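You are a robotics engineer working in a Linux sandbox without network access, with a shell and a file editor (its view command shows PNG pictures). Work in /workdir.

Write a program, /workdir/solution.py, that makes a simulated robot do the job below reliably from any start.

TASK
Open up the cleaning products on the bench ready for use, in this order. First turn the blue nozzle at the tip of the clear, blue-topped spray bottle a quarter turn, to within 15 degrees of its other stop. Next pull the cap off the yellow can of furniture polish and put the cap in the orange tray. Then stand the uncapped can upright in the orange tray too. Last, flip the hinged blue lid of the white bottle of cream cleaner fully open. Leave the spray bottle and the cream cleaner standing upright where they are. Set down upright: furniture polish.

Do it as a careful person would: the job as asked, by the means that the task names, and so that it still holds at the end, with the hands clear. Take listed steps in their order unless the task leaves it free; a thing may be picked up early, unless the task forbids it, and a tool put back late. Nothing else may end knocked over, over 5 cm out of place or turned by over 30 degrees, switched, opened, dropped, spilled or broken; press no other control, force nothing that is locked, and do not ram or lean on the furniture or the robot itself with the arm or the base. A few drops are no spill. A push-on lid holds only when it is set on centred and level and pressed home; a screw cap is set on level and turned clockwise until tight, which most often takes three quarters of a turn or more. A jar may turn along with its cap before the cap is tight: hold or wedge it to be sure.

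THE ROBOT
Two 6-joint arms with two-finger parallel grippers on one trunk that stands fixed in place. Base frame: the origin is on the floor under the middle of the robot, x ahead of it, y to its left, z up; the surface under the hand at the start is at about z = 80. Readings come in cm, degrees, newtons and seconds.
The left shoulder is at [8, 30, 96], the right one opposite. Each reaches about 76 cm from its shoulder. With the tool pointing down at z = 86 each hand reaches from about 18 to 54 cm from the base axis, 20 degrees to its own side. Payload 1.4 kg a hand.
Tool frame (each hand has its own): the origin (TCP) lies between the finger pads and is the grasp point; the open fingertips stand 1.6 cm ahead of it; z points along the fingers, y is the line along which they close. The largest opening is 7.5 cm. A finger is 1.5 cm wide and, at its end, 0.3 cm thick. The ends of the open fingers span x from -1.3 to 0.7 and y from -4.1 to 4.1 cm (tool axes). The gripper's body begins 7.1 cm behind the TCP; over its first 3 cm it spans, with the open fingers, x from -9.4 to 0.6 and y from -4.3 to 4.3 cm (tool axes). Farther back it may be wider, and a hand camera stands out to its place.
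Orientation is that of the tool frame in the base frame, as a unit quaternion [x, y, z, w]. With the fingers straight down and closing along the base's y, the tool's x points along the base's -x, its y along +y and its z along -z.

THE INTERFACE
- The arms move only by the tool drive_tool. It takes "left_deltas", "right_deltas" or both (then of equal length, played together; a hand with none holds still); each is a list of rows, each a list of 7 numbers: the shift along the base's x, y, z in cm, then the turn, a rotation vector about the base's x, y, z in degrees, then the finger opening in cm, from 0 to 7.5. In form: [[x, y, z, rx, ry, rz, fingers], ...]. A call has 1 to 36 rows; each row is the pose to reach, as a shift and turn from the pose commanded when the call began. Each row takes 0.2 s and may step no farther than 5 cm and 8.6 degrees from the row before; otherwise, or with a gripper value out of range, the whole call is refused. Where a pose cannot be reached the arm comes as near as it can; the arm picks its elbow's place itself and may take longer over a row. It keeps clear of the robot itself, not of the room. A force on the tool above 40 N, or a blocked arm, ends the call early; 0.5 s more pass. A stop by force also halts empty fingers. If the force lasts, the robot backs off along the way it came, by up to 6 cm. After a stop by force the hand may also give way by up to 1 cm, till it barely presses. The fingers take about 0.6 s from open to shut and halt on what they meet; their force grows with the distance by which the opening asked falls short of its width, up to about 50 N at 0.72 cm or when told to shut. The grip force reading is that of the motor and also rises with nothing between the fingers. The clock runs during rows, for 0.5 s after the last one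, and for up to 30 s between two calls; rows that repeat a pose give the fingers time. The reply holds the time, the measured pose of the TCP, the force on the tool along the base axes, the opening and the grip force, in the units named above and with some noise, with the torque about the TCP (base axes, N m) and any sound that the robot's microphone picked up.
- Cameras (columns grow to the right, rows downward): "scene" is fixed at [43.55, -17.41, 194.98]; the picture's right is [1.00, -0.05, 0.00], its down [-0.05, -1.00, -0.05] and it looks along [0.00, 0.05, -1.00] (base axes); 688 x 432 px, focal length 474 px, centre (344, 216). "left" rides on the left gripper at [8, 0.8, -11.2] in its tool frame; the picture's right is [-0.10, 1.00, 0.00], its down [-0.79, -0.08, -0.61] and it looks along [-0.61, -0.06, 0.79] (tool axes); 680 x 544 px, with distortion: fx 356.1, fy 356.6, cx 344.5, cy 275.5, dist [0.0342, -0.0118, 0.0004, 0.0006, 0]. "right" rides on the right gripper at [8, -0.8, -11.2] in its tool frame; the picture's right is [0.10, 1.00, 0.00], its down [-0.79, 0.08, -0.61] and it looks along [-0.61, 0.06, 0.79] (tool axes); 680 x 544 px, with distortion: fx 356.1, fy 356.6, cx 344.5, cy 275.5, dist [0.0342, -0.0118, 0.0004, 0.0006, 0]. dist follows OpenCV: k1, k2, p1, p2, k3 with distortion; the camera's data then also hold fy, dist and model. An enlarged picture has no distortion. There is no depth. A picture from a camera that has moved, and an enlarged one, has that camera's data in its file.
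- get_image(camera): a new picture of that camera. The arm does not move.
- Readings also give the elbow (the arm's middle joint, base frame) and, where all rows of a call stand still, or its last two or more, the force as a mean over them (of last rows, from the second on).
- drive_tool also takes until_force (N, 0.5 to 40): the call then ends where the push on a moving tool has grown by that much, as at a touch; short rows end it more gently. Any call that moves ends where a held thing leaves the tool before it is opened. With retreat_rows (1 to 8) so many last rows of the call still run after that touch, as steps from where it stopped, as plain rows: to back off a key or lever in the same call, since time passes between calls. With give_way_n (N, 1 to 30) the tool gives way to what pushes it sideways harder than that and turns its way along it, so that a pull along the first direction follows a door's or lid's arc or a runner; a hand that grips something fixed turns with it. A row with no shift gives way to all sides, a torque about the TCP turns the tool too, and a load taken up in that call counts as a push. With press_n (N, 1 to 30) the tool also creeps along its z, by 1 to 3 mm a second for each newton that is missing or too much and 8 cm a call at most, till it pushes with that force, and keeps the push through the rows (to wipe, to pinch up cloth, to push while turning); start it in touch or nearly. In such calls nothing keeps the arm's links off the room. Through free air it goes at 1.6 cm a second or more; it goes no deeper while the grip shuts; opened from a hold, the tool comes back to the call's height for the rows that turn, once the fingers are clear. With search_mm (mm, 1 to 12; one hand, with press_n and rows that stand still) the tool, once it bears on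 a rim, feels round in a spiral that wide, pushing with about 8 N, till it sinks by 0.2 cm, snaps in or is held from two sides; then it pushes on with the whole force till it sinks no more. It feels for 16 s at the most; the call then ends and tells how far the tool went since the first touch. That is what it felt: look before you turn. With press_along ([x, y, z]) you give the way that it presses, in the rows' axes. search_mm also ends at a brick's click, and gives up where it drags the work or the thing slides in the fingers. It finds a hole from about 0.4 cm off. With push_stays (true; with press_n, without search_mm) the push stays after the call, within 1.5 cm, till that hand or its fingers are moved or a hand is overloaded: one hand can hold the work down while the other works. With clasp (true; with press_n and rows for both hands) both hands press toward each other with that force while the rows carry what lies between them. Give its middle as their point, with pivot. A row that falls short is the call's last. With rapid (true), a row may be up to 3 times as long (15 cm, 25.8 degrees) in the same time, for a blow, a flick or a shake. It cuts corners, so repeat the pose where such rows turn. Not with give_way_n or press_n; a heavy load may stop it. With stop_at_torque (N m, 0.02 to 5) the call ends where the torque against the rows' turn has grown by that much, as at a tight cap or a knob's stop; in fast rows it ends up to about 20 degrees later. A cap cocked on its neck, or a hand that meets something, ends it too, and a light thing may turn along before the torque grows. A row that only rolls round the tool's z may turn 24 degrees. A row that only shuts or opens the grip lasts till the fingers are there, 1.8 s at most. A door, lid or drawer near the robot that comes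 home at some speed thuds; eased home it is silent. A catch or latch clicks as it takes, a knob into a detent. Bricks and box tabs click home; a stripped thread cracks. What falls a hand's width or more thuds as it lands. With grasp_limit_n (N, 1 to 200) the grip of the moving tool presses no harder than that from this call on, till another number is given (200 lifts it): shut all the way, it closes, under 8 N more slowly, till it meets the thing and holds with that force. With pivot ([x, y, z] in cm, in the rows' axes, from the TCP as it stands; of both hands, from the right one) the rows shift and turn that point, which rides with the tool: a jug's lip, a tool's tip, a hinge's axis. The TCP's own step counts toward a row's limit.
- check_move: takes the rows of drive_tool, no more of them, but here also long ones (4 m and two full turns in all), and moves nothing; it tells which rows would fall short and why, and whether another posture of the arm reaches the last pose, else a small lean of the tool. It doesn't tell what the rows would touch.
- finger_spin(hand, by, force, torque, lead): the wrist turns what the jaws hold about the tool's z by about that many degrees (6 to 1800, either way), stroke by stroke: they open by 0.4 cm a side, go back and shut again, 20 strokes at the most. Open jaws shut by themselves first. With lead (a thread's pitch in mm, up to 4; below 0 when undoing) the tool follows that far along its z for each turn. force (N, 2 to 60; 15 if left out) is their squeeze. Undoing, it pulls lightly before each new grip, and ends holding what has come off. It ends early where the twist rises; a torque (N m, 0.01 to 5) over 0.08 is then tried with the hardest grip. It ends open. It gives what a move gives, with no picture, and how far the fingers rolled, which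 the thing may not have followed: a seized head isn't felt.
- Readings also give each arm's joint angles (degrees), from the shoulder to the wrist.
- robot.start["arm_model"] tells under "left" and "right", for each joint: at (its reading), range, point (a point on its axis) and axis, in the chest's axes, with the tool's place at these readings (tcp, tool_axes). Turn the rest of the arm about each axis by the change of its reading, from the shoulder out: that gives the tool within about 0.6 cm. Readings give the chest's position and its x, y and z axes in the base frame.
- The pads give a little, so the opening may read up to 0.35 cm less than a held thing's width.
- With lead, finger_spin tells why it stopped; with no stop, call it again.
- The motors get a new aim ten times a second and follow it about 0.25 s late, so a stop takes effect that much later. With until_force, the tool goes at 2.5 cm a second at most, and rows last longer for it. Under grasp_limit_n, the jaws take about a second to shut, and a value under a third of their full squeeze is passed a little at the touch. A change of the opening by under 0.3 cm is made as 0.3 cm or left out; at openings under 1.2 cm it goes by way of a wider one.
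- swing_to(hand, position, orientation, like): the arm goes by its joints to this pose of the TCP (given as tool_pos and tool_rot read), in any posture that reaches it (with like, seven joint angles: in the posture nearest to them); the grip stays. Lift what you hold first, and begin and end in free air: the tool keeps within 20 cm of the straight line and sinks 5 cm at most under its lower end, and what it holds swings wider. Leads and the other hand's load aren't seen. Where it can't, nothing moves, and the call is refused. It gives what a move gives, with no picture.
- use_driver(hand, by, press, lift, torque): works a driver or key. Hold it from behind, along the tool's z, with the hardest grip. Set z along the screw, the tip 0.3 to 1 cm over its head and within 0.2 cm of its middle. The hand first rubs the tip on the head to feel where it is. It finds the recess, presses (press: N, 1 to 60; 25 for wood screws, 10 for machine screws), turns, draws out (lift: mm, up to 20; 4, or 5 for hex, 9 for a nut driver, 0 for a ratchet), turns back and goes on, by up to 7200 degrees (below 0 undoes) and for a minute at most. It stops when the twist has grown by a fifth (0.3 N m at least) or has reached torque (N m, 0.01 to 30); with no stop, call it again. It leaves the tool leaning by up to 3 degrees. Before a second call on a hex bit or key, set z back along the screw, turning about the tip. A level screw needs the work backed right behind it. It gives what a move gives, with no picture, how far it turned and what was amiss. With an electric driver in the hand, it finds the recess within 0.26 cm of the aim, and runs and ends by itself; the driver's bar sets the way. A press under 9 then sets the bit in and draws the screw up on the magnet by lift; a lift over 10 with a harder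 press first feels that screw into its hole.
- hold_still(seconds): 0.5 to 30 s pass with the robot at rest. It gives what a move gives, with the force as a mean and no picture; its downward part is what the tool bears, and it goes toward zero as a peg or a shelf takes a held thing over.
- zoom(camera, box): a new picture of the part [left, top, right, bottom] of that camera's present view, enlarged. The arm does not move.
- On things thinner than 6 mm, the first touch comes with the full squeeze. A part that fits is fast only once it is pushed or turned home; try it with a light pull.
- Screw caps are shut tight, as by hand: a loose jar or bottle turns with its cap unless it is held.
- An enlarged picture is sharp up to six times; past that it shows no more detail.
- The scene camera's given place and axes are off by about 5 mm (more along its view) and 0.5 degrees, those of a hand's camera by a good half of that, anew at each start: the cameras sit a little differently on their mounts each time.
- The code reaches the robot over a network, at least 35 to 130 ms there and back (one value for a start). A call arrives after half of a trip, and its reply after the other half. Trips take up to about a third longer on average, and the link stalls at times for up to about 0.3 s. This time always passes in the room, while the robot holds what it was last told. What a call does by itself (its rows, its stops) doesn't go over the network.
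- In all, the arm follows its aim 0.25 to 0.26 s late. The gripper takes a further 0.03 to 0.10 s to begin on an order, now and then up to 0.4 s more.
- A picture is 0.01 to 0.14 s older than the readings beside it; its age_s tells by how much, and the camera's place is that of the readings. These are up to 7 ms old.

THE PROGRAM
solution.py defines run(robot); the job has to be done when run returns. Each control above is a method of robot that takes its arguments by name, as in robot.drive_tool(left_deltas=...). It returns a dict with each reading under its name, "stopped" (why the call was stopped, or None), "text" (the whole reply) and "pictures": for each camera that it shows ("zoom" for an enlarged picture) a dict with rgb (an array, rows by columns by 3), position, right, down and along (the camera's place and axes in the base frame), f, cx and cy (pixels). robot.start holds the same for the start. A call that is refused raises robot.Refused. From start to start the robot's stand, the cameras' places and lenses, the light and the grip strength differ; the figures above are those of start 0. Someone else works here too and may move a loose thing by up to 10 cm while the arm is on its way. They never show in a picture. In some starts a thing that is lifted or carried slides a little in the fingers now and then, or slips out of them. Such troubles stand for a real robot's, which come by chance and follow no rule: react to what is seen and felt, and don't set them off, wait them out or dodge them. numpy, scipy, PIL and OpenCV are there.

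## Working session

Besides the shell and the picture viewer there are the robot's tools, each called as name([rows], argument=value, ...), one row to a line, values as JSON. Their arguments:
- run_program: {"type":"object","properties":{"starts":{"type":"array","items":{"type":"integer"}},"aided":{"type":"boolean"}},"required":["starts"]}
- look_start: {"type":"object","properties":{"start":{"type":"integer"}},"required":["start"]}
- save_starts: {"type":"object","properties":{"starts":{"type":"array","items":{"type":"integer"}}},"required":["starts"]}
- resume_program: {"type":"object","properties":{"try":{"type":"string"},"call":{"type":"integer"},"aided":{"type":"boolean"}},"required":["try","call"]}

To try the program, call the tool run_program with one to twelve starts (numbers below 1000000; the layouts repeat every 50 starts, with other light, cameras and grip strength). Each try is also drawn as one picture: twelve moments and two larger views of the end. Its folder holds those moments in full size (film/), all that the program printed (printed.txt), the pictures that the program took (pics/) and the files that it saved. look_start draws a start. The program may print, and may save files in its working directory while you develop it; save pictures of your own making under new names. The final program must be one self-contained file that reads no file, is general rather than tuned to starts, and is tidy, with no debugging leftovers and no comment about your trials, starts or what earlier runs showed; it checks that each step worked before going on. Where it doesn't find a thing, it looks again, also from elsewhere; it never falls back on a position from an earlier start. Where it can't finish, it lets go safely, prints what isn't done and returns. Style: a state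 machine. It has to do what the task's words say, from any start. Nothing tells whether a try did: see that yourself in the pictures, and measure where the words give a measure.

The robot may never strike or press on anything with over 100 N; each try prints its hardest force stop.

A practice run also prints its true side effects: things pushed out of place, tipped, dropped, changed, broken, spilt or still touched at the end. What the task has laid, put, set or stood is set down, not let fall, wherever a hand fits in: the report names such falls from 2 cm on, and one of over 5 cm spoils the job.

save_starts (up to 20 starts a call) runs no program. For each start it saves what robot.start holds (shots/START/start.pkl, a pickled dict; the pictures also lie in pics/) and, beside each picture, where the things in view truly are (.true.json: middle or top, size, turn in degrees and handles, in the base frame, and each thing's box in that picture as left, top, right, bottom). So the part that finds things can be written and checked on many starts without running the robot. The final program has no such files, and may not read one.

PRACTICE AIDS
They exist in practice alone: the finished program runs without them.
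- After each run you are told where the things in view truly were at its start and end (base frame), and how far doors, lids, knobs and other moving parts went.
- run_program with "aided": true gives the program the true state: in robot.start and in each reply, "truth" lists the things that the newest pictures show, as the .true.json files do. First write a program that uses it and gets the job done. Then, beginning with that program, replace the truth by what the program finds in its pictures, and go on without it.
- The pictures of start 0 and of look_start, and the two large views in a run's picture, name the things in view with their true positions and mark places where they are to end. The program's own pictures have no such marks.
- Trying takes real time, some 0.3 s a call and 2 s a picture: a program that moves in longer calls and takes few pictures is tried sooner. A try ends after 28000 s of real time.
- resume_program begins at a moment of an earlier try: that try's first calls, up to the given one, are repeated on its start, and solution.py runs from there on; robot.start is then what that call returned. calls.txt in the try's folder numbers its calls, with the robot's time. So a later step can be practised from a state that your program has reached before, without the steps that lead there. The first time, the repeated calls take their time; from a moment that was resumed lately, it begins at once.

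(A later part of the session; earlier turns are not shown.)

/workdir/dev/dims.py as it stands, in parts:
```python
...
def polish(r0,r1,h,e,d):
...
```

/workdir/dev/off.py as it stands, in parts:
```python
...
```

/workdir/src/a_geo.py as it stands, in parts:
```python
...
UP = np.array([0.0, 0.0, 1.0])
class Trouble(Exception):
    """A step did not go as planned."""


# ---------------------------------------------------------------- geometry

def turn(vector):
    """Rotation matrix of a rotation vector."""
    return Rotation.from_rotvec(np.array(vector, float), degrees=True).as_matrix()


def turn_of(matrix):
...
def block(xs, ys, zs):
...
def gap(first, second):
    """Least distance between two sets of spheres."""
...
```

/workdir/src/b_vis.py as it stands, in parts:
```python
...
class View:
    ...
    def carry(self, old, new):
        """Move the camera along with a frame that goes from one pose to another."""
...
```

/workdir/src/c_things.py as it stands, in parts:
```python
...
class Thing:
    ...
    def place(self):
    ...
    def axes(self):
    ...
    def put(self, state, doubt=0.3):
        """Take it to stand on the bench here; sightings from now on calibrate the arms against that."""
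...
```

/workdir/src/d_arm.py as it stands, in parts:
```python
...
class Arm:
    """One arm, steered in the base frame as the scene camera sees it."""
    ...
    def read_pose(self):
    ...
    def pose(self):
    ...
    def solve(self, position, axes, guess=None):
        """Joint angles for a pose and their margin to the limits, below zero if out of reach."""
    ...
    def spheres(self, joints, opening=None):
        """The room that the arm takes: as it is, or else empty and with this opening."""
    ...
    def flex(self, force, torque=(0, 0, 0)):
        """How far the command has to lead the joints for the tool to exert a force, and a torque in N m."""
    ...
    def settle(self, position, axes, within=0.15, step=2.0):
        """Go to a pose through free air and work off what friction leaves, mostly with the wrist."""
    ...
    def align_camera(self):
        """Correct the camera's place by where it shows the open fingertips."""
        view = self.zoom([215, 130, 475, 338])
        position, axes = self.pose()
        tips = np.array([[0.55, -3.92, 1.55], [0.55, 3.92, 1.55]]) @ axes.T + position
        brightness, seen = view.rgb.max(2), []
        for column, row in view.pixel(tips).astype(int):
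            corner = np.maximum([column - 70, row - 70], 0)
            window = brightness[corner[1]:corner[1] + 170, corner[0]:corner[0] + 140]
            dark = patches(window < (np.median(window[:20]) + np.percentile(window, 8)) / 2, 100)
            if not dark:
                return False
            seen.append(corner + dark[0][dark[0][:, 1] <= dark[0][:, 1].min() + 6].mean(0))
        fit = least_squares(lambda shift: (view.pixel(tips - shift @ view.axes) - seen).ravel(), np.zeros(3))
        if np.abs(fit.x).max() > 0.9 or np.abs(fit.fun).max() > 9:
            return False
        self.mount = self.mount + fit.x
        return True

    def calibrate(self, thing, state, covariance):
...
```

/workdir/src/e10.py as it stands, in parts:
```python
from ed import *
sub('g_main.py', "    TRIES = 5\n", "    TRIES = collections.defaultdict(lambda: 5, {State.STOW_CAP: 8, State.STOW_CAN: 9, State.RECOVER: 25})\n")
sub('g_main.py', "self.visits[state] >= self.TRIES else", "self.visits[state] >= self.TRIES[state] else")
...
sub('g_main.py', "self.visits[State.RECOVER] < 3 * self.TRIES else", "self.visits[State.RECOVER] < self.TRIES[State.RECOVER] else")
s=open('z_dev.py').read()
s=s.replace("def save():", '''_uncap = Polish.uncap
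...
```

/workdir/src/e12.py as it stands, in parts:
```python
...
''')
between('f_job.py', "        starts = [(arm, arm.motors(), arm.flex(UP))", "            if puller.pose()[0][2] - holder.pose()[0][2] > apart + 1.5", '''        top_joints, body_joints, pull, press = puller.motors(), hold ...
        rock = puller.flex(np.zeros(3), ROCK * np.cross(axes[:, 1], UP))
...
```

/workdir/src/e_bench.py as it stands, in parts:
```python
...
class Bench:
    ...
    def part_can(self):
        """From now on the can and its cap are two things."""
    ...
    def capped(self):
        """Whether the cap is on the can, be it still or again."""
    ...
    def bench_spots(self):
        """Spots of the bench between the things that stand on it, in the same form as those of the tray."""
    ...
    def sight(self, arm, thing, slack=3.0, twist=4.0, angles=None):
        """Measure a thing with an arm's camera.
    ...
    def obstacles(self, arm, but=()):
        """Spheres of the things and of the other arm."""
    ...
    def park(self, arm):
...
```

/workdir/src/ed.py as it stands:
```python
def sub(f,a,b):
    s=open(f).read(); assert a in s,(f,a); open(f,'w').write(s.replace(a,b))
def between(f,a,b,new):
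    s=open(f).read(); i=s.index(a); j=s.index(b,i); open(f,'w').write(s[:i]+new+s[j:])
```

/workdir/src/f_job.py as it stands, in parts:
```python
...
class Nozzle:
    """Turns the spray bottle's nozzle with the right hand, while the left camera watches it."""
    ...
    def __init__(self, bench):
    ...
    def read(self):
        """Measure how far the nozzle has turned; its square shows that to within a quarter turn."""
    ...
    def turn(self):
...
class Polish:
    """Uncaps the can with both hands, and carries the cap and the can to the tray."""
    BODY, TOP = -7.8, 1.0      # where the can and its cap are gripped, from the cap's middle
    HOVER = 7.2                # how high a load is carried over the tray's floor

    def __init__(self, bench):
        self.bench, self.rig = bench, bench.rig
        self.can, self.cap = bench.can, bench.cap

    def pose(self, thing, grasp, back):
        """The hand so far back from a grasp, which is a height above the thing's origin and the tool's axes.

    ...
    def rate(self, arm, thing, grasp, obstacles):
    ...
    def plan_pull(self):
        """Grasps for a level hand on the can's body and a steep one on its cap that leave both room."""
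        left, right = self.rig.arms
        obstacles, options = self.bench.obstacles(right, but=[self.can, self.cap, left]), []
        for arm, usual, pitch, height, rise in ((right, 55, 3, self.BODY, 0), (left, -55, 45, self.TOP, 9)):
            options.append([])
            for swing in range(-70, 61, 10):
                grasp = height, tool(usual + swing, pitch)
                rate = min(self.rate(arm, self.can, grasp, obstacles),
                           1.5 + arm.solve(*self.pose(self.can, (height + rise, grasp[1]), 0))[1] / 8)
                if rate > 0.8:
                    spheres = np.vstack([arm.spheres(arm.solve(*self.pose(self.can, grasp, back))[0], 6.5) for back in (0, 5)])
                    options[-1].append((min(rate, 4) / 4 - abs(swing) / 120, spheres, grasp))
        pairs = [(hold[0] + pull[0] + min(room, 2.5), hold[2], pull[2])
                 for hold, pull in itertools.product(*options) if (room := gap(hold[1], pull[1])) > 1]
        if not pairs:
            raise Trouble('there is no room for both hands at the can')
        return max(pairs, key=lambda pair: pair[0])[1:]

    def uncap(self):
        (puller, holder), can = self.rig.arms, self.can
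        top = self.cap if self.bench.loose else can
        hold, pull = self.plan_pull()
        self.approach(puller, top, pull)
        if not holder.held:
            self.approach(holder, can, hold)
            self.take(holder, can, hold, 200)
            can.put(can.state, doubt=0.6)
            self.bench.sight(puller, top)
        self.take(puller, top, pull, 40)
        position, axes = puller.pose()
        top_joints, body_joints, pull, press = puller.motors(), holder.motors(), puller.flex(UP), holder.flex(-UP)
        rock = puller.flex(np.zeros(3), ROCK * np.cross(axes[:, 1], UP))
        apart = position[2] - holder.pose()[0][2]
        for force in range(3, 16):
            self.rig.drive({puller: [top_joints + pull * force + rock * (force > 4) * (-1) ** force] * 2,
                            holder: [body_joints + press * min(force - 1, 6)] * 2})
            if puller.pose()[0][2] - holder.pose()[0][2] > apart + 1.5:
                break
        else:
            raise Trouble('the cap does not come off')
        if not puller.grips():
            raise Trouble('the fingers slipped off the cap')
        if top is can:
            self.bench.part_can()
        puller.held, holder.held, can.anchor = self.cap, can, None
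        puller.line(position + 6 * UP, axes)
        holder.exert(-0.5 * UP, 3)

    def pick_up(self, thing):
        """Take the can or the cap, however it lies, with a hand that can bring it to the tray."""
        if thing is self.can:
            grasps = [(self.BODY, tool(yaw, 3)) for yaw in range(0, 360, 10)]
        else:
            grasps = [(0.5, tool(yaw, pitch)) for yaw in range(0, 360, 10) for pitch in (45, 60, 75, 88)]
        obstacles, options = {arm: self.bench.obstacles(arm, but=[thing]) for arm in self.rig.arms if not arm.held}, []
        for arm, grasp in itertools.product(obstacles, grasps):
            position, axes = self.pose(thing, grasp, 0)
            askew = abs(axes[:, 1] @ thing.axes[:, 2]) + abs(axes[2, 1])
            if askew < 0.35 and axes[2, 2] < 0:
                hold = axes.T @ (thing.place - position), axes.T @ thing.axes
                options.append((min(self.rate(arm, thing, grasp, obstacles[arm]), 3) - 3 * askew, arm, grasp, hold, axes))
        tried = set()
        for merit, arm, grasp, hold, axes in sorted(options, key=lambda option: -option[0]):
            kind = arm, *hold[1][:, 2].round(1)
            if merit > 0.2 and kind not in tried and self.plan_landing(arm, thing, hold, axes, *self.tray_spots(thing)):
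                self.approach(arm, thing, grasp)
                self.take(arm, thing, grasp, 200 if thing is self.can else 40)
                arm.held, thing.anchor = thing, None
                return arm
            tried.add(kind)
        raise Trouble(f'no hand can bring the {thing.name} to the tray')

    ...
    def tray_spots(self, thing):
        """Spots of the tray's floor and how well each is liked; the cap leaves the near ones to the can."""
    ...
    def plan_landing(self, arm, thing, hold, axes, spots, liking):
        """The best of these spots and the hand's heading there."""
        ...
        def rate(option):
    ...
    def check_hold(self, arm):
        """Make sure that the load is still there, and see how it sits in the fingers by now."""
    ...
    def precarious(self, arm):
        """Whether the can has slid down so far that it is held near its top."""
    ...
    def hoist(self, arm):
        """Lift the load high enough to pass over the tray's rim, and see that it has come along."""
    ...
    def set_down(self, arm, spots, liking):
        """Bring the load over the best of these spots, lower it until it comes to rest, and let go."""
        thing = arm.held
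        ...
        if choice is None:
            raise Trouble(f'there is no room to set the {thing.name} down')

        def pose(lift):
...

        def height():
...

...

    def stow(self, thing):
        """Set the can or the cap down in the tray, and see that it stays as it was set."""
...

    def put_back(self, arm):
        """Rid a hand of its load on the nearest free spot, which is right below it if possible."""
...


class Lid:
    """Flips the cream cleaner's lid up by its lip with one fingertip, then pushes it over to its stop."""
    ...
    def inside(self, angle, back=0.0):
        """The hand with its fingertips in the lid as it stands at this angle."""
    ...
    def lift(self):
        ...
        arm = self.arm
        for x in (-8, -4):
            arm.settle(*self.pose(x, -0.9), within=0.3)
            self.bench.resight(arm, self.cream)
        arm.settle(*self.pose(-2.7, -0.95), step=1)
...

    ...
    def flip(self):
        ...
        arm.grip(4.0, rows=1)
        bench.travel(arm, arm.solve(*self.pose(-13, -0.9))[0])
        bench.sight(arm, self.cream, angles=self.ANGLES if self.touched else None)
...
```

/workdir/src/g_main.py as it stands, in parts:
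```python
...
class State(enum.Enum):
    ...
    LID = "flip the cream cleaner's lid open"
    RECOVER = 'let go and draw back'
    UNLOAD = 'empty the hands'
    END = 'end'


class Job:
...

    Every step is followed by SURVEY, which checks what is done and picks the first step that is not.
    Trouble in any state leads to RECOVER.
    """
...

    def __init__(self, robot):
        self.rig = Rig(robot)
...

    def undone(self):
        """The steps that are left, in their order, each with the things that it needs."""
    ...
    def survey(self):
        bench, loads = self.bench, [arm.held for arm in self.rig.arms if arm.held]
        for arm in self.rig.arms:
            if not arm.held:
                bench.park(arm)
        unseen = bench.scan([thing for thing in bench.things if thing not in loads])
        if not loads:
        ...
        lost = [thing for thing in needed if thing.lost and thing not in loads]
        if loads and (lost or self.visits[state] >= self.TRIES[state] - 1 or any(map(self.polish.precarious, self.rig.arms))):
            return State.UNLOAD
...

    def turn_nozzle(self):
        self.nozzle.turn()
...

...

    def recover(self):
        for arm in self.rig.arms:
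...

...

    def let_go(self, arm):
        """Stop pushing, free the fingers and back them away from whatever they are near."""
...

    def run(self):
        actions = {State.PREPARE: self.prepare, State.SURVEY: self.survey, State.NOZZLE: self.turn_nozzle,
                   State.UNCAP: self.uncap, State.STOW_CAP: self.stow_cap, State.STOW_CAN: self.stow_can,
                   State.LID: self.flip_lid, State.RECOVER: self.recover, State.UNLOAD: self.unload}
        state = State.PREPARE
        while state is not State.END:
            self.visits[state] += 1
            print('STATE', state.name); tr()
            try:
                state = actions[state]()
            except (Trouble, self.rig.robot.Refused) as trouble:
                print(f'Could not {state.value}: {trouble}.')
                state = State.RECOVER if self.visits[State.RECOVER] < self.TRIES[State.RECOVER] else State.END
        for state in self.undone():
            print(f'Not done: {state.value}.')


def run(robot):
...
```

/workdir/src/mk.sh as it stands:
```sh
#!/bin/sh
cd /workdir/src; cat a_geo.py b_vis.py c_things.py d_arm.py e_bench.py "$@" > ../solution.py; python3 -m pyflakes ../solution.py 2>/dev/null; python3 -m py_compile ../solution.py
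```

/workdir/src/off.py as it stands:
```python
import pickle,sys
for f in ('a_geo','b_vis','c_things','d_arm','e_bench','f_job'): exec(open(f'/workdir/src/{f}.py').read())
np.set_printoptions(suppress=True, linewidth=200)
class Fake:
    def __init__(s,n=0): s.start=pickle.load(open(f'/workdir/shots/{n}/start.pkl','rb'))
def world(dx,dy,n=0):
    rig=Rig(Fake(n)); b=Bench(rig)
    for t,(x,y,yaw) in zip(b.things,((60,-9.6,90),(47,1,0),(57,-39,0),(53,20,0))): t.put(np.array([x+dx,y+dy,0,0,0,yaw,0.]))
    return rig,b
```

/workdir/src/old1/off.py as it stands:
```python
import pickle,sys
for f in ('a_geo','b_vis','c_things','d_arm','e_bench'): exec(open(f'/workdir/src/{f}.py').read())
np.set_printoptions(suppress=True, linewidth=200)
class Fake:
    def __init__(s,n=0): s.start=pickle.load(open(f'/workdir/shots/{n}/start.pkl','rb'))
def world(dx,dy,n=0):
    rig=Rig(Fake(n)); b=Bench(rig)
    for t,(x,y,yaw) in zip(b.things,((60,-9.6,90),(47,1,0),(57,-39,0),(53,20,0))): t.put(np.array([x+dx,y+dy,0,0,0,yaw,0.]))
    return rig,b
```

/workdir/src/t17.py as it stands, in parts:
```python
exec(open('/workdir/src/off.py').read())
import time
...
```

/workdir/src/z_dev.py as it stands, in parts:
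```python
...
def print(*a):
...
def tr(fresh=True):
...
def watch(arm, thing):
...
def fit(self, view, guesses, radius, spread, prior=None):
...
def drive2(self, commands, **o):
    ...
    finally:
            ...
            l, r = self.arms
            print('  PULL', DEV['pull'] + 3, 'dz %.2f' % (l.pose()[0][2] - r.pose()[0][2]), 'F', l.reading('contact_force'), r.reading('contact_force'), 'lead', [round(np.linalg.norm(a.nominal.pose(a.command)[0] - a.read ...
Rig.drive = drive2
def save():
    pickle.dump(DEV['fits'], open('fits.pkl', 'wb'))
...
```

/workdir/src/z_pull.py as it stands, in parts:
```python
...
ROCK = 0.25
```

```bash
cd /workdir/src; cat > e13.py <<'EOF'
from ed import *
sub('f_job.py', "rock = puller.flex(np.zeros(3), ROCK * np.cross(axes[:, 1], UP))", "rock = puller.flex(np.zeros(3), self.ROCKING * np.cross(axes[:, 1], UP))")
sub('f_job.py', "    HOVER = 7.2 ", "    ROCKING = 0.25             # the torque that works the cap loose, in N m\n    HOVER = 7.2 ")
sub('f_job.py', "for force in range(3, 16):", "for force in range(4, 16):")
sub('f_job.py', "rock * (force > 4) * (-1) ** force", "rock * (-1) ** force")
sub('z_dev.py', "DEV['pull'] + 3", "DEV['pull'] + 4")
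EOF
python3 e13.py; cd ..; sed -n '/STATE LID/,$p' runs/041_start606/out.txt | grep -v 'scene' | cut -c1-170; sed -n '/STATE LID/,$p' runs/041_start642/out.txt | grep -v 'scene' | cut -c1-170 | head -24
```

```text
STATE LID
   T
  fit53 FLIP_TOP right q 0.92 [ 62.66 -38.82 101.13  -0.45  -0.34  -1.03   0.  ] d [-0.07  0.12  0.13 -0.45 -0.34  0.09  0.  ]
     cal [ 0.1  0.2  0.2  2.2  1.2 -0.8] [1.4 0.3] -> [ 62.72 -38.87 101.1   -0.36  -0.3   -1.1    0.  ]
  settle 1 [ 0.04 -0.02  0.28]
  fit54 FLIP_TOP right q 0.92 [ 62.63 -38.96 101.09  -0.25  -0.21  -1.15   0.  ] d [-0.09 -0.09 -0.   -0.25 -0.21 -0.02  0.  ]
     cal [ 0.2  0.2  0.2  2.2  1.2 -0.7] [1.4 0.2] -> [ 62.67 -38.95 101.09  -0.21  -0.2   -1.08   0.  ]
  settle 1 [ 0.01 -0.01 -0.17]
  fit55 FLIP_TOP right q 0.91 [ 62.64 -38.99 101.1   -0.18  -0.19  -1.09   0.  ] d [-0.03 -0.04  0.01 -0.18 -0.19  0.03  0.  ]
     cal [ 0.2  0.2  0.2  2.2  1.3 -0.7] [1.4 0.2] -> [ 62.66 -38.98 101.1   -0.15  -0.19  -1.11   0.  ]
  settle 1 [-0.02  0.06 -0.01]
  settle 1 [-0.16 -0.07  0.13]
  fit56 FLIP_TOP right q 0.78 [ 62.24 -39.1  101.08  -0.3   -0.37  -1.12   3.62] d [-0.42 -0.12  0.08 -0.3  -0.37  0.    3.62]
     cal [ 0.3  0.2  0.2  2.2  1.3 -0.7] [1.4 0.2] -> [ 62.27 -39.09 101.06  -0.28  -0.35  -1.09   3.62]
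  look 3.6
   T flip=[61.3, -39.0, 101.0]/-0.0 cream=[61.3, -39.0, 90.3]/0
Could not flip the cream cleaner's lid open: the lid stands at 4 degrees.
STATE RECOVER
   T
STATE SURVEY
   T
STATE LID
   T
  fit66 FLIP_TOP right q 0.93 [ 62.22 -38.82 101.07  -0.31  -0.27  -2.21   0.41] d [ 0.04  0.22  0.07 -0.31 -0.27  0.08 -3.22]
     cal [ 0.3  0.2  0.2  2.2  1.4 -0.6] [1.4 0.1] -> [ 62.21 -38.88 101.06  -0.27  -0.26  -2.34   0.41]
  settle 2 [ 0.08  0.04 -0.25]
  fit67 FLIP_TOP right q 0.93 [ 62.06 -39.   101.05  -0.21  -0.25  -2.19   0.41] d [-0.16 -0.13 -0.01 -0.21 -0.25  0.1  -0.  ]
     cal [ 0.4  0.2  0.2  2.2  1.4 -0.6] [1.4 0.1] -> [ 62.09 -38.99 101.05  -0.19  -0.24  -2.26   0.41]
  settle 2 [ 0.03  0.08 -0.15]
  fit68 FLIP_TOP right q 0.88 [ 62.07 -38.96 101.04  -0.19  -0.19  -2.31   0.41] d [-0.02  0.03 -0.01 -0.19 -0.19 -0.02 -0.  ]
     cal [ 0.4  0.2  0.2  2.2  1.4 -0.6] [1.5 0.1] -> [ 62.08 -38.96 101.03  -0.18  -0.19  -2.27   0.41]
  settle 1 [ 0.03 -0.01  0.1 ]
  settle 1 [-0.23 -0.13  0.02]
  fit69 FLIP_TOP right q 0.81 [ 61.33 -39.24 101.12   0.03   1.22  -0.23  74.56] d [-0.76 -0.28  0.12  0.03  1.22  2.06 74.15]
     cal [ 0.5  0.2  0.3  2.1  1.5 -0.6] [1.5 0. ] -> [ 61.36 -39.24 101.12   0.04   1.17  -2.24  74.56]
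  look 74.6
   T flip=[62.5, -39.0, 102.7]/76.9 cream=[60.6, -39.0, 90.3]/0
  settle 2 [ 0.07  0.05 -0.04]
  settle 1 [0.   0.05 0.3 ]
  fit70 FLIP_TOP right q 0.75 [ 61.39 -39.2  101.01  -0.21   0.29   0.19 149.79] d [ 0.03  0.03 -0.1  -0.21  0.29  2.48 75.23]
     cal [ 0.5  0.2  0.3  2.1  1.5 -0.6] [1.5 0. ] -> [ 61.39 -39.2  101.02  -0.2    0.28  -2.29 149.79]
  look 149.8
   T flip=[64.6, -39.0, 101.4]/150.0
STATE SURVEY
   T
STATE LID
   T
  fit60 FLIP_TOP right q 0.93 [ 61.64 -34.34 100.82  -0.26  -0.3   -0.65   0.  ] d [ 0.27  0.12 -0.18 -0.26 -0.3   0.14  0.  ]
     cal [-0.7 -0.3  0.5 -0.7 -1.9  2. ] [-1.  -0.8] -> [ 61.47 -34.39 100.84  -0.23  -0.33  -1.04   0.  ]
  settle 1 [ 0.01 -0.06  0.02]
  fit61 FLIP_TOP right q 0.93 [ 61.41 -34.72 100.87  -0.16  -0.27  -0.81   0.  ] d [-0.07 -0.33  0.03 -0.16 -0.27 -0.02  0.  ]
     cal [-0.5 -0.4  0.6 -0.7 -1.7  2.1] [-1.  -0.8] -> [ 61.43 -34.67 100.86  -0.1   -0.26  -0.81   0.  ]
  settle 1 [-0.01  0.    0.17]
  fit62 FLIP_TOP right q 0.90 [ 61.4  -34.68 100.87  -0.13  -0.24  -0.76   0.  ] d [-0.03 -0.01  0.01 -0.13 -0.24  0.04  0.  ]
     cal [-0.4 -0.4  0.6 -0.7 -1.6  2.1] [-1.  -0.8] -> [ 61.41 -34.66 100.87  -0.08  -0.24  -0.82   0.  ]
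  settle 1 [ 0.04 -0.04  0.09]
  settle 1 [-0.1   0.02  0.24]
  fit63 FLIP_TOP right q 0.83 [ 61.01 -34.38 100.8   -0.19  -0.03  -0.64   3.58] d [-0.4   0.28 -0.2  -0.19 -0.03  0.15  3.58]
     cal [-0.4 -0.3  0.5 -0.7 -1.6  2.1] [-1.  -0.8] -> [ 61.04 -34.39 100.83  -0.18  -0.04  -0.77   3.58]
  look 3.6
   T flip=[61.4, -34.0, 101.0]/-0.0 cream=[61.4, -34.0, 90.3]/0
Could not flip the cream cleaner's lid open: the lid stands at 4 degrees.
STATE RECOVER
   T
STATE SURVEY
   T
STATE LID
   T
  fit69 FLIP_TOP right q 0.93 [ 61.05 -34.28 100.83  -0.18  -0.41  -1.45   0.41] d [ 0.26  0.18 -0.17 -0.18 -0.41  0.03 -3.17]
```

```bash
cd /workdir/src; cat t17.py; cat > t24.py <<'EOF'
exec(open('/workdir/src/off.py').read())
import time
which=sys.argv[1]
def parked(rig,b):
    for a in rig.arms:
        j=a.solve(*b.PARKED[a.side])[0]; a.joints=lambda j=j: j
def floor(b):
    g=block(np.arange(-11.5,11.6,0.25),np.arange(-9.25,9.3,0.25),[-4.9]).reshape(93,75,3)
    bare=~((g[...,0]>-1)&(g[...,1]>-6.5)&(g[...,1]<8.2))
    room=cv2.distanceTransform(np.pad(bare.astype(np.uint8),1),cv2.DIST_L2,5)[1:-1,1:-1]/4
    b.floor=np.c_[g[2::4,1::4].reshape(-1,3),room[2::4,1::4].ravel()]
def attempt(f):
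    try: return f()
    except Trouble as t: return None
for dx,dy in ((0,0),(5,0),(-5,5),(5,10),(-5,10)):
    line=[]
    for ang in range(0,360,45):
        rig,b=world(dx,dy); parked(rig,b); floor(b)
        t=getattr(b,which); s=t.state.copy(); s[:2]+=10*turn([0,0,ang])[:2,0]; t.put(s)
        if min(gap(t.spheres(),o.spheres()) for o in b.things if o is not t)<0.5 or t.spheres()[:,0].min()<37+dx: line.append('  -   '); continue
        N,P,L=Nozzle(b),Polish(b),Lid(b); r=''
        b.travel=lambda arm,goal,wanted=0: setattr(arm,'joints',lambda: goal)
        r+='w' if attempt(lambda: N.watch() or 1) else 'W'
        r+='n' if attempt(N.plan) else 'N'
        parked(rig,b)
        pp=attempt(P.plan_pull); r+='p' if pp else 'P'
        if pp:
            b.part_can()
            for arm,th,g,ch in ((rig.left,b.cap,pp[1],'c'),(rig.right,b.can,pp[0],'k')):
                pos,ax=P.pose(b.can,g,0); hold=ax.T@(b.can.place-pos),ax.T@b.can.axes; arm.held,arm.hold=th,hold
                c=P.plan_landing(arm,th,hold,ax,*P.tray_spots(th)); r+=ch if c else ch.upper()
                arm.held=None
                if c and th is b.cap: th.state=np.r_[c[0]+2.6*UP,np.zeros(4)]
        else: r+='..'
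        rig.right.opening=4
        poses=[L.pose(-13,-.9),L.pose(-1.7,-.9)]; ok=b.rate(rig.right,poses,b.obstacles(rig.right,but=[b.cream]),4)
        rig.right.opening=0
        ok=min(ok,b.rate(rig.right,[L.inside(a) for a in (60,110,170)],b.obstacles(rig.right,but=[b.cream]),0))
        r+='l' if ok>0.5 else 'L'
        line.append(r)
    print(which,(dx,dy),*line,flush=True)
EOF
(timeout 550 python3 t24.py can; timeout 200 python3 t24.py cream) > /tmp/a.txt 2>&1 & (timeout 550 python3 t24.py spray; timeout 200 python3 t24.py tray) > /tmp/b.txt 2>&1; wait; cat /tmp/a.txt /tmp/b.txt
```

```text
exec(open('/workdir/src/off.py').read())
import time
def setup(dx,dy):
    rig,b=world(dx,dy); P=Polish(b)
    for a in rig.arms:
        j=a.solve(*b.PARKED[a.side])[0]; a.joints=lambda j=j: j
    for t in b.things: t.lost=False
    grid = block(np.arange(-11.5, 11.6, 0.25), np.arange(-9.25, 9.3, 0.25), [-4.9]).reshape(93, 75, 3)
    bare=((grid[...,0]<-0.8)|(grid[...,1]<-6)).astype(np.uint8)
    room = cv2.distanceTransform(np.pad(bare, 1), cv2.DIST_L2, 5)[1:-1, 1:-1] / 4
    b.floor=np.c_[grid[2::4, 1::4].reshape(-1, 3), room[2::4, 1::4].ravel()]
    b.part_can(); b.cap.state=np.r_[b.tray.place[:2]+[-5,3],83,0,0,0,0]
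    return rig,b,P
class Stop(Exception): pass
def attempt(P,thing):
    def ap(arm,thing,grasp):
        pos,ax=P.pose(thing,grasp,0)
        raise Stop(f'{arm.side} z={ax[:,2].round(2)} x={ax[:,0].round(2)} land={P.plan_landing(arm, thing, (ax.T@(thing.place-pos),ax.T@thing.axes), ax, *P.tray_spots(thing))}')
    P.approach=ap; t=time.time()
    try: P.pick_up(thing)
    except (Stop,Trouble) as e: return f'{e} {time.time()-t:.1f}s'
if __name__=='__main__':
  for dx,dy in ((0,0),(5,0),(-5,5),(5,5),(0,5),(-5,10),(5,10)):
    rig,b,P=setup(dx,dy); b.can.state[:2]+=[-1,-1]
    print(dx,dy,attempt(P,b.can))
can (0, 0) wnpckl   -      -      -      -    wnpckl wnpckl wnP..l
can (5, 0) wnP..l   -      -      -      -    wnpckl wnP..l wnP..l
can (-5, 5) wnpckL   -      -      -      -    wnpckL wnpckL wnpckL
can (5, 10) wnP..l   -      -      -      -    wnpckl wnpckl wnP..l
can (-5, 10) wnpckL   -      -      -      -    wnpckL wnpckL wnpckL
cream (0, 0) wnpckl wnpckl wnpckl wnpckL wnpckL wnpckl wnpckl wnpckl
cream (5, 0) wnpckl wnpckl wnpckl wnpckl wnpckL wnpckl wnpckl wnpckl
cream (-5, 5) wnpckl wnpckl wnpckl wnpckL wnpckL wnpckL wnpckl wnpckl
cream (5, 10) wnpckl wnpckl wnpckl wnpckl wnpckL wnpckl wnpckl wnpckl
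cream (-5, 10) wnpckl wnpckl wnpckl wnpckL wnpckL wnpckL wnpckL wnpckl
spray (0, 0) wnpckl wnpckl wnpckl wnpckl wnpckl wnpckl wnpckl wnpckl
spray (5, 0) wnpckl wnpckl wnpckl wnpckl wnpckl wnpckl wnpckl wnpckl
spray (-5, 5) wnpckL wnpckL wnpckL wnpckL wnpckL wnpckL wnpckL wnpckL
spray (5, 10) wNpckl wNpckl wnpckl wnpckl wnpckl wnpckl wnpckl wnpckl
spray (-5, 10) wnpckL wnpckL wnpckL wnpckL wnpckL wnpckL wnpckL wnpckL
tray (0, 0) wnpckl wnpckl wnpckl   -      -      -      -      -   
tray (5, 0) wnpckl wnpckl wnpckl   -      -      -      -      -   
tray (-5, 5) wnpckL wnpckL wnpckL   -      -      -      -      -   
tray (5, 10) wnpcKl wnpcKl wnpcKl   -      -      -      -      -   
tray (-5, 10) wnpckL wnpckL wnpckL   -      -      -      -      -   
```

```bash
cd /workdir/src; cat > t25.py <<'EOF'
exec(open('/workdir/src/off.py').read())
rig,b=world(0,0); print(rig.right.chain.low, rig.right.chain.high)
for dx,dy in ((0,0),(5,0),(-5,5),(-5,10),(-10,10),(-15,10),(-15,5),(-10,17),(12,-7)):
    rig,b=world(dx,dy); L=Lid(b); a=rig.right; a.opening=4
    print(dx,dy,*['%d/%d:%.0f'%(x,p,a.solve(*L.pose(x,-.9,p))[1]) for x,p in ((-13,0),(-13,15),(-13,30),(-11,0),(-8,0),(-8,15),(-4,0),(-1.7,0))], a.solve(*L.pose(-13,-.9))[0].round(), end=' ')
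    a.opening=0; print(*['%d:%.0f'%(an,a.solve(*L.inside(an))[1]) for an in (30,70,120,170)])
EOF
python3 t25.py
```

```text
[-148.  -88.   22.  -88.    2. -118.] [173. 118. 175.  88. 178. 118.]
0 0 -13/0:9 -13/15:21 -13/30:22 -11/0:13 -8/0:19 -8/15:25 -4/0:22 -1/0:23 [-13. -10. 166. -66.  77. -90.] 30:23 70:25 120:25 170:25
5 0 -13/0:19 -13/15:25 -13/30:23 -11/0:21 -8/0:22 -8/15:26 -4/0:25 -1/0:27 [-11.   2. 156. -67.  79. -90.] 30:27 70:25 120:25 170:25
-5 5 -13/0:-1 -13/15:13 -13/30:29 -11/0:2 -8/0:8 -8/15:20 -4/0:16 -1/0:21 [  2. -31. 176. -55.  92. -90.] 30:20 70:28 120:28 170:28
-5 10 -13/0:1 -13/15:15 -13/30:31 -11/0:4 -8/0:9 -8/15:21 -4/0:18 -1/0:21 [ 20. -27. 174. -58. 110. -90.] 30:20 70:32 120:33 170:32
-10 10 -13/0:-5 -13/15:11 -13/30:26 -11/0:-3 -8/0:1 -8/15:15 -4/0:8 -1/0:12 [ 29. -56. 180. -34. 119. -90.] 30:13 70:33 120:34 170:33
-15 10 -13/0:-5 -13/15:11 -13/30:25 -11/0:-5 -8/0:-5 -8/15:11 -4/0:-1 -1/0:3 [ 49. -92. 180.   3. 139. -90.] 30:4 70:30 120:35 170:34
-15 5 -13/0:-11 -13/15:3 -13/30:22 -11/0:-8 -8/0:-5 -8/15:10 -4/0:-2 -1/0:1 [  5. -96. 175.  32.  95. -90.] 30:2 70:28 120:29 170:28
-10 17 -13/0:1 -13/15:16 -13/30:32 -11/0:3 -8/0:7 -8/15:20 -4/0:14 -1/0:18 [ 52. -26. 174. -58. 142. -90.] 30:19 70:39 120:40 170:40
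12 -7 -13/0:25 -13/15:23 -13/30:19 -11/0:27 -8/0:28 -8/15:23 -4/0:28 -1/0:28 [-20.  17. 135. -63.  70. -90.] 30:28 70:22 120:21 170:22
```

```bash
cd /workdir/src; cat > e14.py <<'EOF'
from ed import *
sub('a_geo.py', '''    """A step did not go as planned."""
''', '''    """A step did not go as planned."""


class Cramped(Trouble):
    """The hands have no room for a step while the can stands where it does."""


class BadHold(Trouble):
    """A load has to be set down and taken anew."""
''')
# lid stand-off
sub('f_job.py', '''        for x in (-8, -4):
            arm.settle(*self.pose(x, -0.9), within=0.3)
''', '''        for x, pitch in ((-8, 8), (-4, 0)):
            arm.settle(*self.pose(x, -0.9, pitch), within=0.3)
''')
sub('f_job.py', "arm.solve(*self.pose(-13, -0.9))[0]", "arm.solve(*self.pose(-13, -0.9, 16))[0]")
sub('f_job.py', "raise Trouble('there is no room for both hands at the can')", "raise Cramped('there is no room for both hands at the can')")
sub('f_job.py', '''    def pick_up(self, thing):
        """Take the can or the cap, however it lies, with a hand that can bring it to the tray."""
''', '''    def pick_up(self, thing, spots, liking):
        """The arm that holds the can or the cap; if none does, one takes it that can bring it to these spots."""
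        for arm in self.rig.arms:
            if arm.held is thing:
                return arm
''')
sub('f_job.py', "self.plan_landing(arm, thing, hold, axes, *self.tray_spots(thing)):", "self.plan_landing(arm, thing, hold, axes, spots, liking):")
sub('f_job.py', "        raise Trouble(f'no hand can bring the {thing.name} to the tray')", "        raise (Cramped if thing is self.cap else Trouble)(f'no hand can take the {thing.name} there')")
sub('f_job.py', "            raise Trouble(f'there is no room to set the {thing.name} down')", "            raise BadHold(f'the {arm.side} hand has no room to set the {thing.name} down')")
between('f_job.py', "    def stow(self, thing):", "    def put_back(self, arm):", '''    def carry(self, thing, spots, liking):
        """Move the can or the cap to the best of these spots, and see that it stays as it was set."""
        arm = self.pick_up(thing, spots, liking)
        self.check_hold(arm)
        if not self.precarious(arm):
            self.hoist(arm)
        if self.precarious(arm):
            raise BadHold('the can has slid down in the fingers')
        self.set_down(arm, spots, liking)
        self.bench.sight(arm, thing, 1.0, 1.5)

    def stow(self, thing):
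        self.carry(thing, *self.tray_spots(thing))

    def make_room(self):
        """Stand the can away from its cap if that lies loose, and where both hands reach it well."""
        spots = self.bench.bench_spots()
        liking = -0.2 * np.linalg.norm(spots[:, :2] - self.HANDY, axis=1)
        if not self.bench.capped():
            liking += np.minimum(np.linalg.norm(spots[:, :2] - self.cap.place[:2], axis=1), 18)
        self.carry(self.can, spots, liking)

''')
sub('f_job.py', "    HOVER = 7.2 ", "    HANDY = (46, 0)            # where the two hands work best together\n    HOVER = 7.2 ")
s=open('g_main.py').read()
s=s.replace("""    RECOVER = 'let go and draw back'
    UNLOAD = 'empty the hands'
""","""    MAKE_ROOM = 'move the can out of the way'
    UNLOAD = 'empty the hands'
    RECOVER = 'let go and draw back'
    GIVE_UP = 'leave off safely'
""")
i=s.index("    Trouble in any state leads"); j=s.index("    def __init__(self, robot):")
s=s[:i]+'''    Trouble in any state leads to its remedy, which is RECOVER unless another is listed.
    """
    REMEDIES = {Cramped: State.MAKE_ROOM, BadHold: State.UNLOAD}
    TRIES = {State.NOZZLE: 5, State.UNCAP: 6, State.STOW_CAP: 8, State.STOW_CAN: 10, State.LID: 6,
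             State.MAKE_ROOM: 3, State.UNLOAD: 8, State.RECOVER: 25}

'''+s[j:]
i=s.index("        if loads and (lost or"); j=s.index("    def turn_nozzle")
s=s[:i]+'''        if loads and (lost or self.visits[state] == self.TRIES[state] - 2):
            return State.UNLOAD
        for thing in lost:
            print(f'The {thing.name} is not to be found.')
        return State.GIVE_UP if lost else state

'''+s[j:]
s=s.replace('''    def recover(self):''','''    def make_room(self):
        self.polish.make_room()
        return State.SURVEY

    def recover(self):''')
s=s.replace('''    def let_go(self, arm):''','''    def give_up(self):
        for action in (self.recover, self.unload, self.recover, self.unload, self.clear):
            with contextlib.suppress(Trouble, self.rig.robot.Refused):
                action()
        return State.END

    def clear(self):
        """Park the empty hands."""
        for arm in self.rig.arms:
            if not arm.held:
                self.bench.park(arm)

    def let_go(self, arm):''')
s=s.replace('''        for arm in self.rig.arms:
            if not arm.held:
                bench.park(arm)
        unseen''','''        self.clear()
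        unseen''')
i=s.index("        actions = {"); j=s.index("        for state in self.undone():")
s=s[:i]+'''        actions = {State.PREPARE: self.prepare, State.SURVEY: self.survey, State.NOZZLE: self.turn_nozzle,
                   State.UNCAP: self.uncap, State.STOW_CAP: self.stow_cap, State.STOW_CAN: self.stow_can,
                   State.LID: self.flip_lid, State.MAKE_ROOM: self.make_room, State.UNLOAD: self.unload,
                   State.RECOVER: self.recover, State.GIVE_UP: self.give_up}
        state = State.PREPARE
        while state is not State.END:
            if self.visits[state] == self.TRIES.get(state):
                state = State.GIVE_UP
            self.visits[state] += 1
            print('STATE', state.name); tr()
            try:
                state = actions[state]()
            except (Trouble, self.rig.robot.Refused) as trouble:
                print(f'Could not {state.value}: {trouble}.')
                state = self.REMEDIES.get(type(trouble), State.RECOVER)
'''+s[j:]
open('g_main.py','w').write(s)
EOF
python3 e14.py; sed -n '/^class Job/,$p' g_main.py
```

```text
class Job:
    """Each state has a method that returns the next state.

    Every step is followed by SURVEY, which checks what is done and picks the first step that is not.
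    Trouble in any state leads to its remedy, which is RECOVER unless another is listed.
    """
    REMEDIES = {Cramped: State.MAKE_ROOM, BadHold: State.UNLOAD}
    TRIES = {State.NOZZLE: 5, State.UNCAP: 6, State.STOW_CAP: 8, State.STOW_CAN: 10, State.LID: 6,
             State.MAKE_ROOM: 3, State.UNLOAD: 8, State.RECOVER: 25}

    def __init__(self, robot):
        self.rig = Rig(robot)
        self.bench = Bench(self.rig)
        self.nozzle, self.polish, self.lid = Nozzle(self.bench), Polish(self.bench), Lid(self.bench)
        self.visits = collections.Counter()

    def undone(self):
        """The steps that are left, in their order, each with the things that it needs."""
        bench = self.bench
        steps = [(State.NOZZLE, self.nozzle.done(), [bench.spray]),
                 (State.UNCAP, not bench.capped(), [bench.can, bench.tray]),
                 (State.STOW_CAP, bench.in_tray(bench.cap), [bench.cap, bench.tray]),
                 (State.STOW_CAN, bench.in_tray(bench.can) and bench.can.stands, [bench.can, bench.tray]),
                 (State.LID, self.lid.done(), [bench.cream])]
        return {state: things for state, done, things in steps if not done}

    def prepare(self):
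        for arm, side in zip(self.rig.arms, (1, -1)):
            arm.line(np.array([28.0, 33 * side, 102]), tool(0, 65), 3)
            self.bench.park(arm)
            print('align', arm.align_camera(), arm.mount.round(2))
        return State.SURVEY

    def survey(self):
        bench, loads = self.bench, [arm.held for arm in self.rig.arms if arm.held]
        self.clear()
        unseen = bench.scan([thing for thing in bench.things if thing not in loads])
        if not loads:
            bench.seek([thing for thing in unseen if thing.lost or thing not in bench.loose])
        state, needed = next(iter(self.undone().items()), (State.END, []))
        lost = [thing for thing in needed if thing.lost and thing not in loads]
        if loads and (lost or self.visits[state] == self.TRIES[state] - 2):
            return State.UNLOAD
        for thing in lost:
            print(f'The {thing.name} is not to be found.')
        return State.GIVE_UP if lost else state

    def turn_nozzle(self):
        self.nozzle.turn()
        return State.SURVEY

    def uncap(self):
        self.polish.uncap()
        return State.SURVEY

    def stow_cap(self):
        self.polish.stow(self.bench.cap)
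        return State.SURVEY

    def stow_can(self):
        self.polish.stow(self.bench.can)
        return State.SURVEY

    def flip_lid(self):
        self.lid.flip()
        return State.SURVEY

    def make_room(self):
        self.polish.make_room()
        return State.SURVEY

    def recover(self):
        for arm in self.rig.arms:
            if arm.held and not arm.grips():
                self.polish.write_off(arm)
            elif not arm.held:
                self.let_go(arm)
        return State.SURVEY

    def unload(self):
        for arm in self.rig.arms:
            if arm.held:
                self.polish.put_back(arm)
                self.bench.park(arm)
        return State.SURVEY

    def give_up(self):
        for action in (self.recover, self.unload, self.recover, self.unload, self.clear):
            with contextlib.suppress(Trouble, self.rig.robot.Refused):
                action()
        return State.END

    def clear(self):
        """Park the empty hands."""
        for arm in self.rig.arms:
            if not arm.held:
                self.bench.park(arm)

    def let_go(self, arm):
        """Stop pushing, free the fingers and back them away from whatever they are near."""
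        if gap(arm.spheres(arm.joints()), self.bench.obstacles(arm)) > 3:
            return
        arm.exert(np.zeros(3), 3)
        width = arm.reading('gripper_width')
        if arm.opening == 0 and width > 0.5:
            arm.grip(min(width + 2, WIDE_OPEN), rows=5)
        position, axes = arm.pose()
        with contextlib.suppress(Trouble):
            arm.line(position - 8 * axes[:, 2] + 0.5 * UP, step=1)

    def run(self):
        actions = {State.PREPARE: self.prepare, State.SURVEY: self.survey, State.NOZZLE: self.turn_nozzle,
                   State.UNCAP: self.uncap, State.STOW_CAP: self.stow_cap, State.STOW_CAN: self.stow_can,
                   State.LID: self.flip_lid, State.MAKE_ROOM: self.make_room, State.UNLOAD: self.unload,
                   State.RECOVER: self.recover, State.GIVE_UP: self.give_up}
        state = State.PREPARE
        while state is not State.END:
            if self.visits[state] == self.TRIES.get(state):
                state = State.GIVE_UP
            self.visits[state] += 1
            print('STATE', state.name); tr()
            try:
                state = actions[state]()
            except (Trouble, self.rig.robot.Refused) as trouble:
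                print(f'Could not {state.value}: {trouble}.')
                state = self.REMEDIES.get(type(trouble), State.RECOVER)
        for state in self.undone():
            print(f'Not done: {state.value}.')


def run(robot):
    Job(robot).run()
```

```bash
cd /workdir/src; cat > e15.py <<'EOF'
from ed import *
sub('g_main.py', '''                action()
        return State.END
''', '''                action()
        for arm in self.rig.arms:
            if arm.held:
                print(f'The {arm.side} hand found no safe place for the {arm.held.name}.')
        return State.END
''')
sub('g_main.py', "            print('align', arm.align_camera(), arm.mount.round(2))\n", "            arm.align_camera()\n")
sub('g_main.py', "            print('STATE', state.name); tr()\n", "")
sub('d_arm.py', '''            if not dark:
                return False
''', '''            if not dark:
                return
''')
sub('d_arm.py', '''        if np.abs(fit.x).max() > 0.9 or np.abs(fit.fun).max() > 9:
            return False
        self.mount = self.mount + fit.x
        return True
''', '''        if np.abs(fit.x).max() < 0.9 and np.abs(fit.fun).max() < 9:
            self.mount = self.mount + fit.x
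''')
sub('z_dev.py', "def save():", '''def _state(name, label):
    f = getattr(Job, name)
    def g(self):
        print('STATE', label); tr(); return f(self)
    setattr(Job, name, g)
for _n, _l in dict(prepare='PREPARE', survey='SURVEY', turn_nozzle='NOZZLE', uncap='UNCAP', stow_cap='STOW_CAP', stow_can='STOW_CAN', flip_lid='LID', make_room='MAKE_ROOM', unload='UNLOAD', recover='RECOVER', give_up='GIVE_UP').items(): _state(_n, _l)
_align = Arm.align_camera
def align(self): _align(self); print('align', bool(self.mount.any()), self.mount.round(2))
Arm.align_camera = align
def save():''')
sub('z_dev.py', "round(np.linalg.norm(a.nominal.pose(a.command)[0] - a.read_pose()[0]), 2) for a in (l, r)", "round(float(np.linalg.norm(a.nominal.pose(a.command)[0] - a.read_pose()[0])), 2) for a in (l, r)")
EOF
python3 e15.py; ./mk.sh f_job.py g_main.py z_dev.py; cat t20.py; grep -l "fit.*OPEN_CAN right" ../runs/0[34]*/out.txt | wc -l
```

```text
import os; os.environ['OPENBLAS_NUM_THREADS']='1'
exec(open('/workdir/src/refit.py').read().split("if __name__")[0])
rng=np.random.default_rng(0); name=sys.argv[1]; sh=globals()[name]
tot={}
for run in sys.argv[2:]:
    F=load(run); seen=set()
    for k,f in enumerate(F):
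        if f['name']!=name or f['prior'] is None or f['spread'][0]<2 or f['v'].camera in seen: continue
        seen.add(f['v'].camera); v=f['v']; row=[]
        solid=sh.solid; ref=sh.fit(v,f['guesses'],f['radius'],f['spread'],f['prior'])[0]
        for t in range(4):
            d=np.r_[unit(rng.normal(size=3))*2.5,0,0,0,0]+np.r_[(ref[0]-f['prior'])[:3],0,0,0,0]
            for s in {None,solid}:
                sh.solid=s
                o=sh.fit(v,[g+d for g in f['guesses']],f['radius'],f['spread'],f['prior']+d)[0]
                e=np.linalg.norm((o[0]-ref[0])[:3]); tot.setdefault((v.camera,s),[]).append(e<0.6)
                if e>0.6: row.append(f'{s}:{e:.1f}/q{o[1]:.2f}')
        print(run,k,v.camera,'q %.2f->%.2f'%(f['out'][1],ref[1]),'moved %.1f'%np.linalg.norm((ref[0]-f['out'][0])[:3]),*row)
print({k:(sum(v),len(v)) for k,v in tot.items()})
42
```

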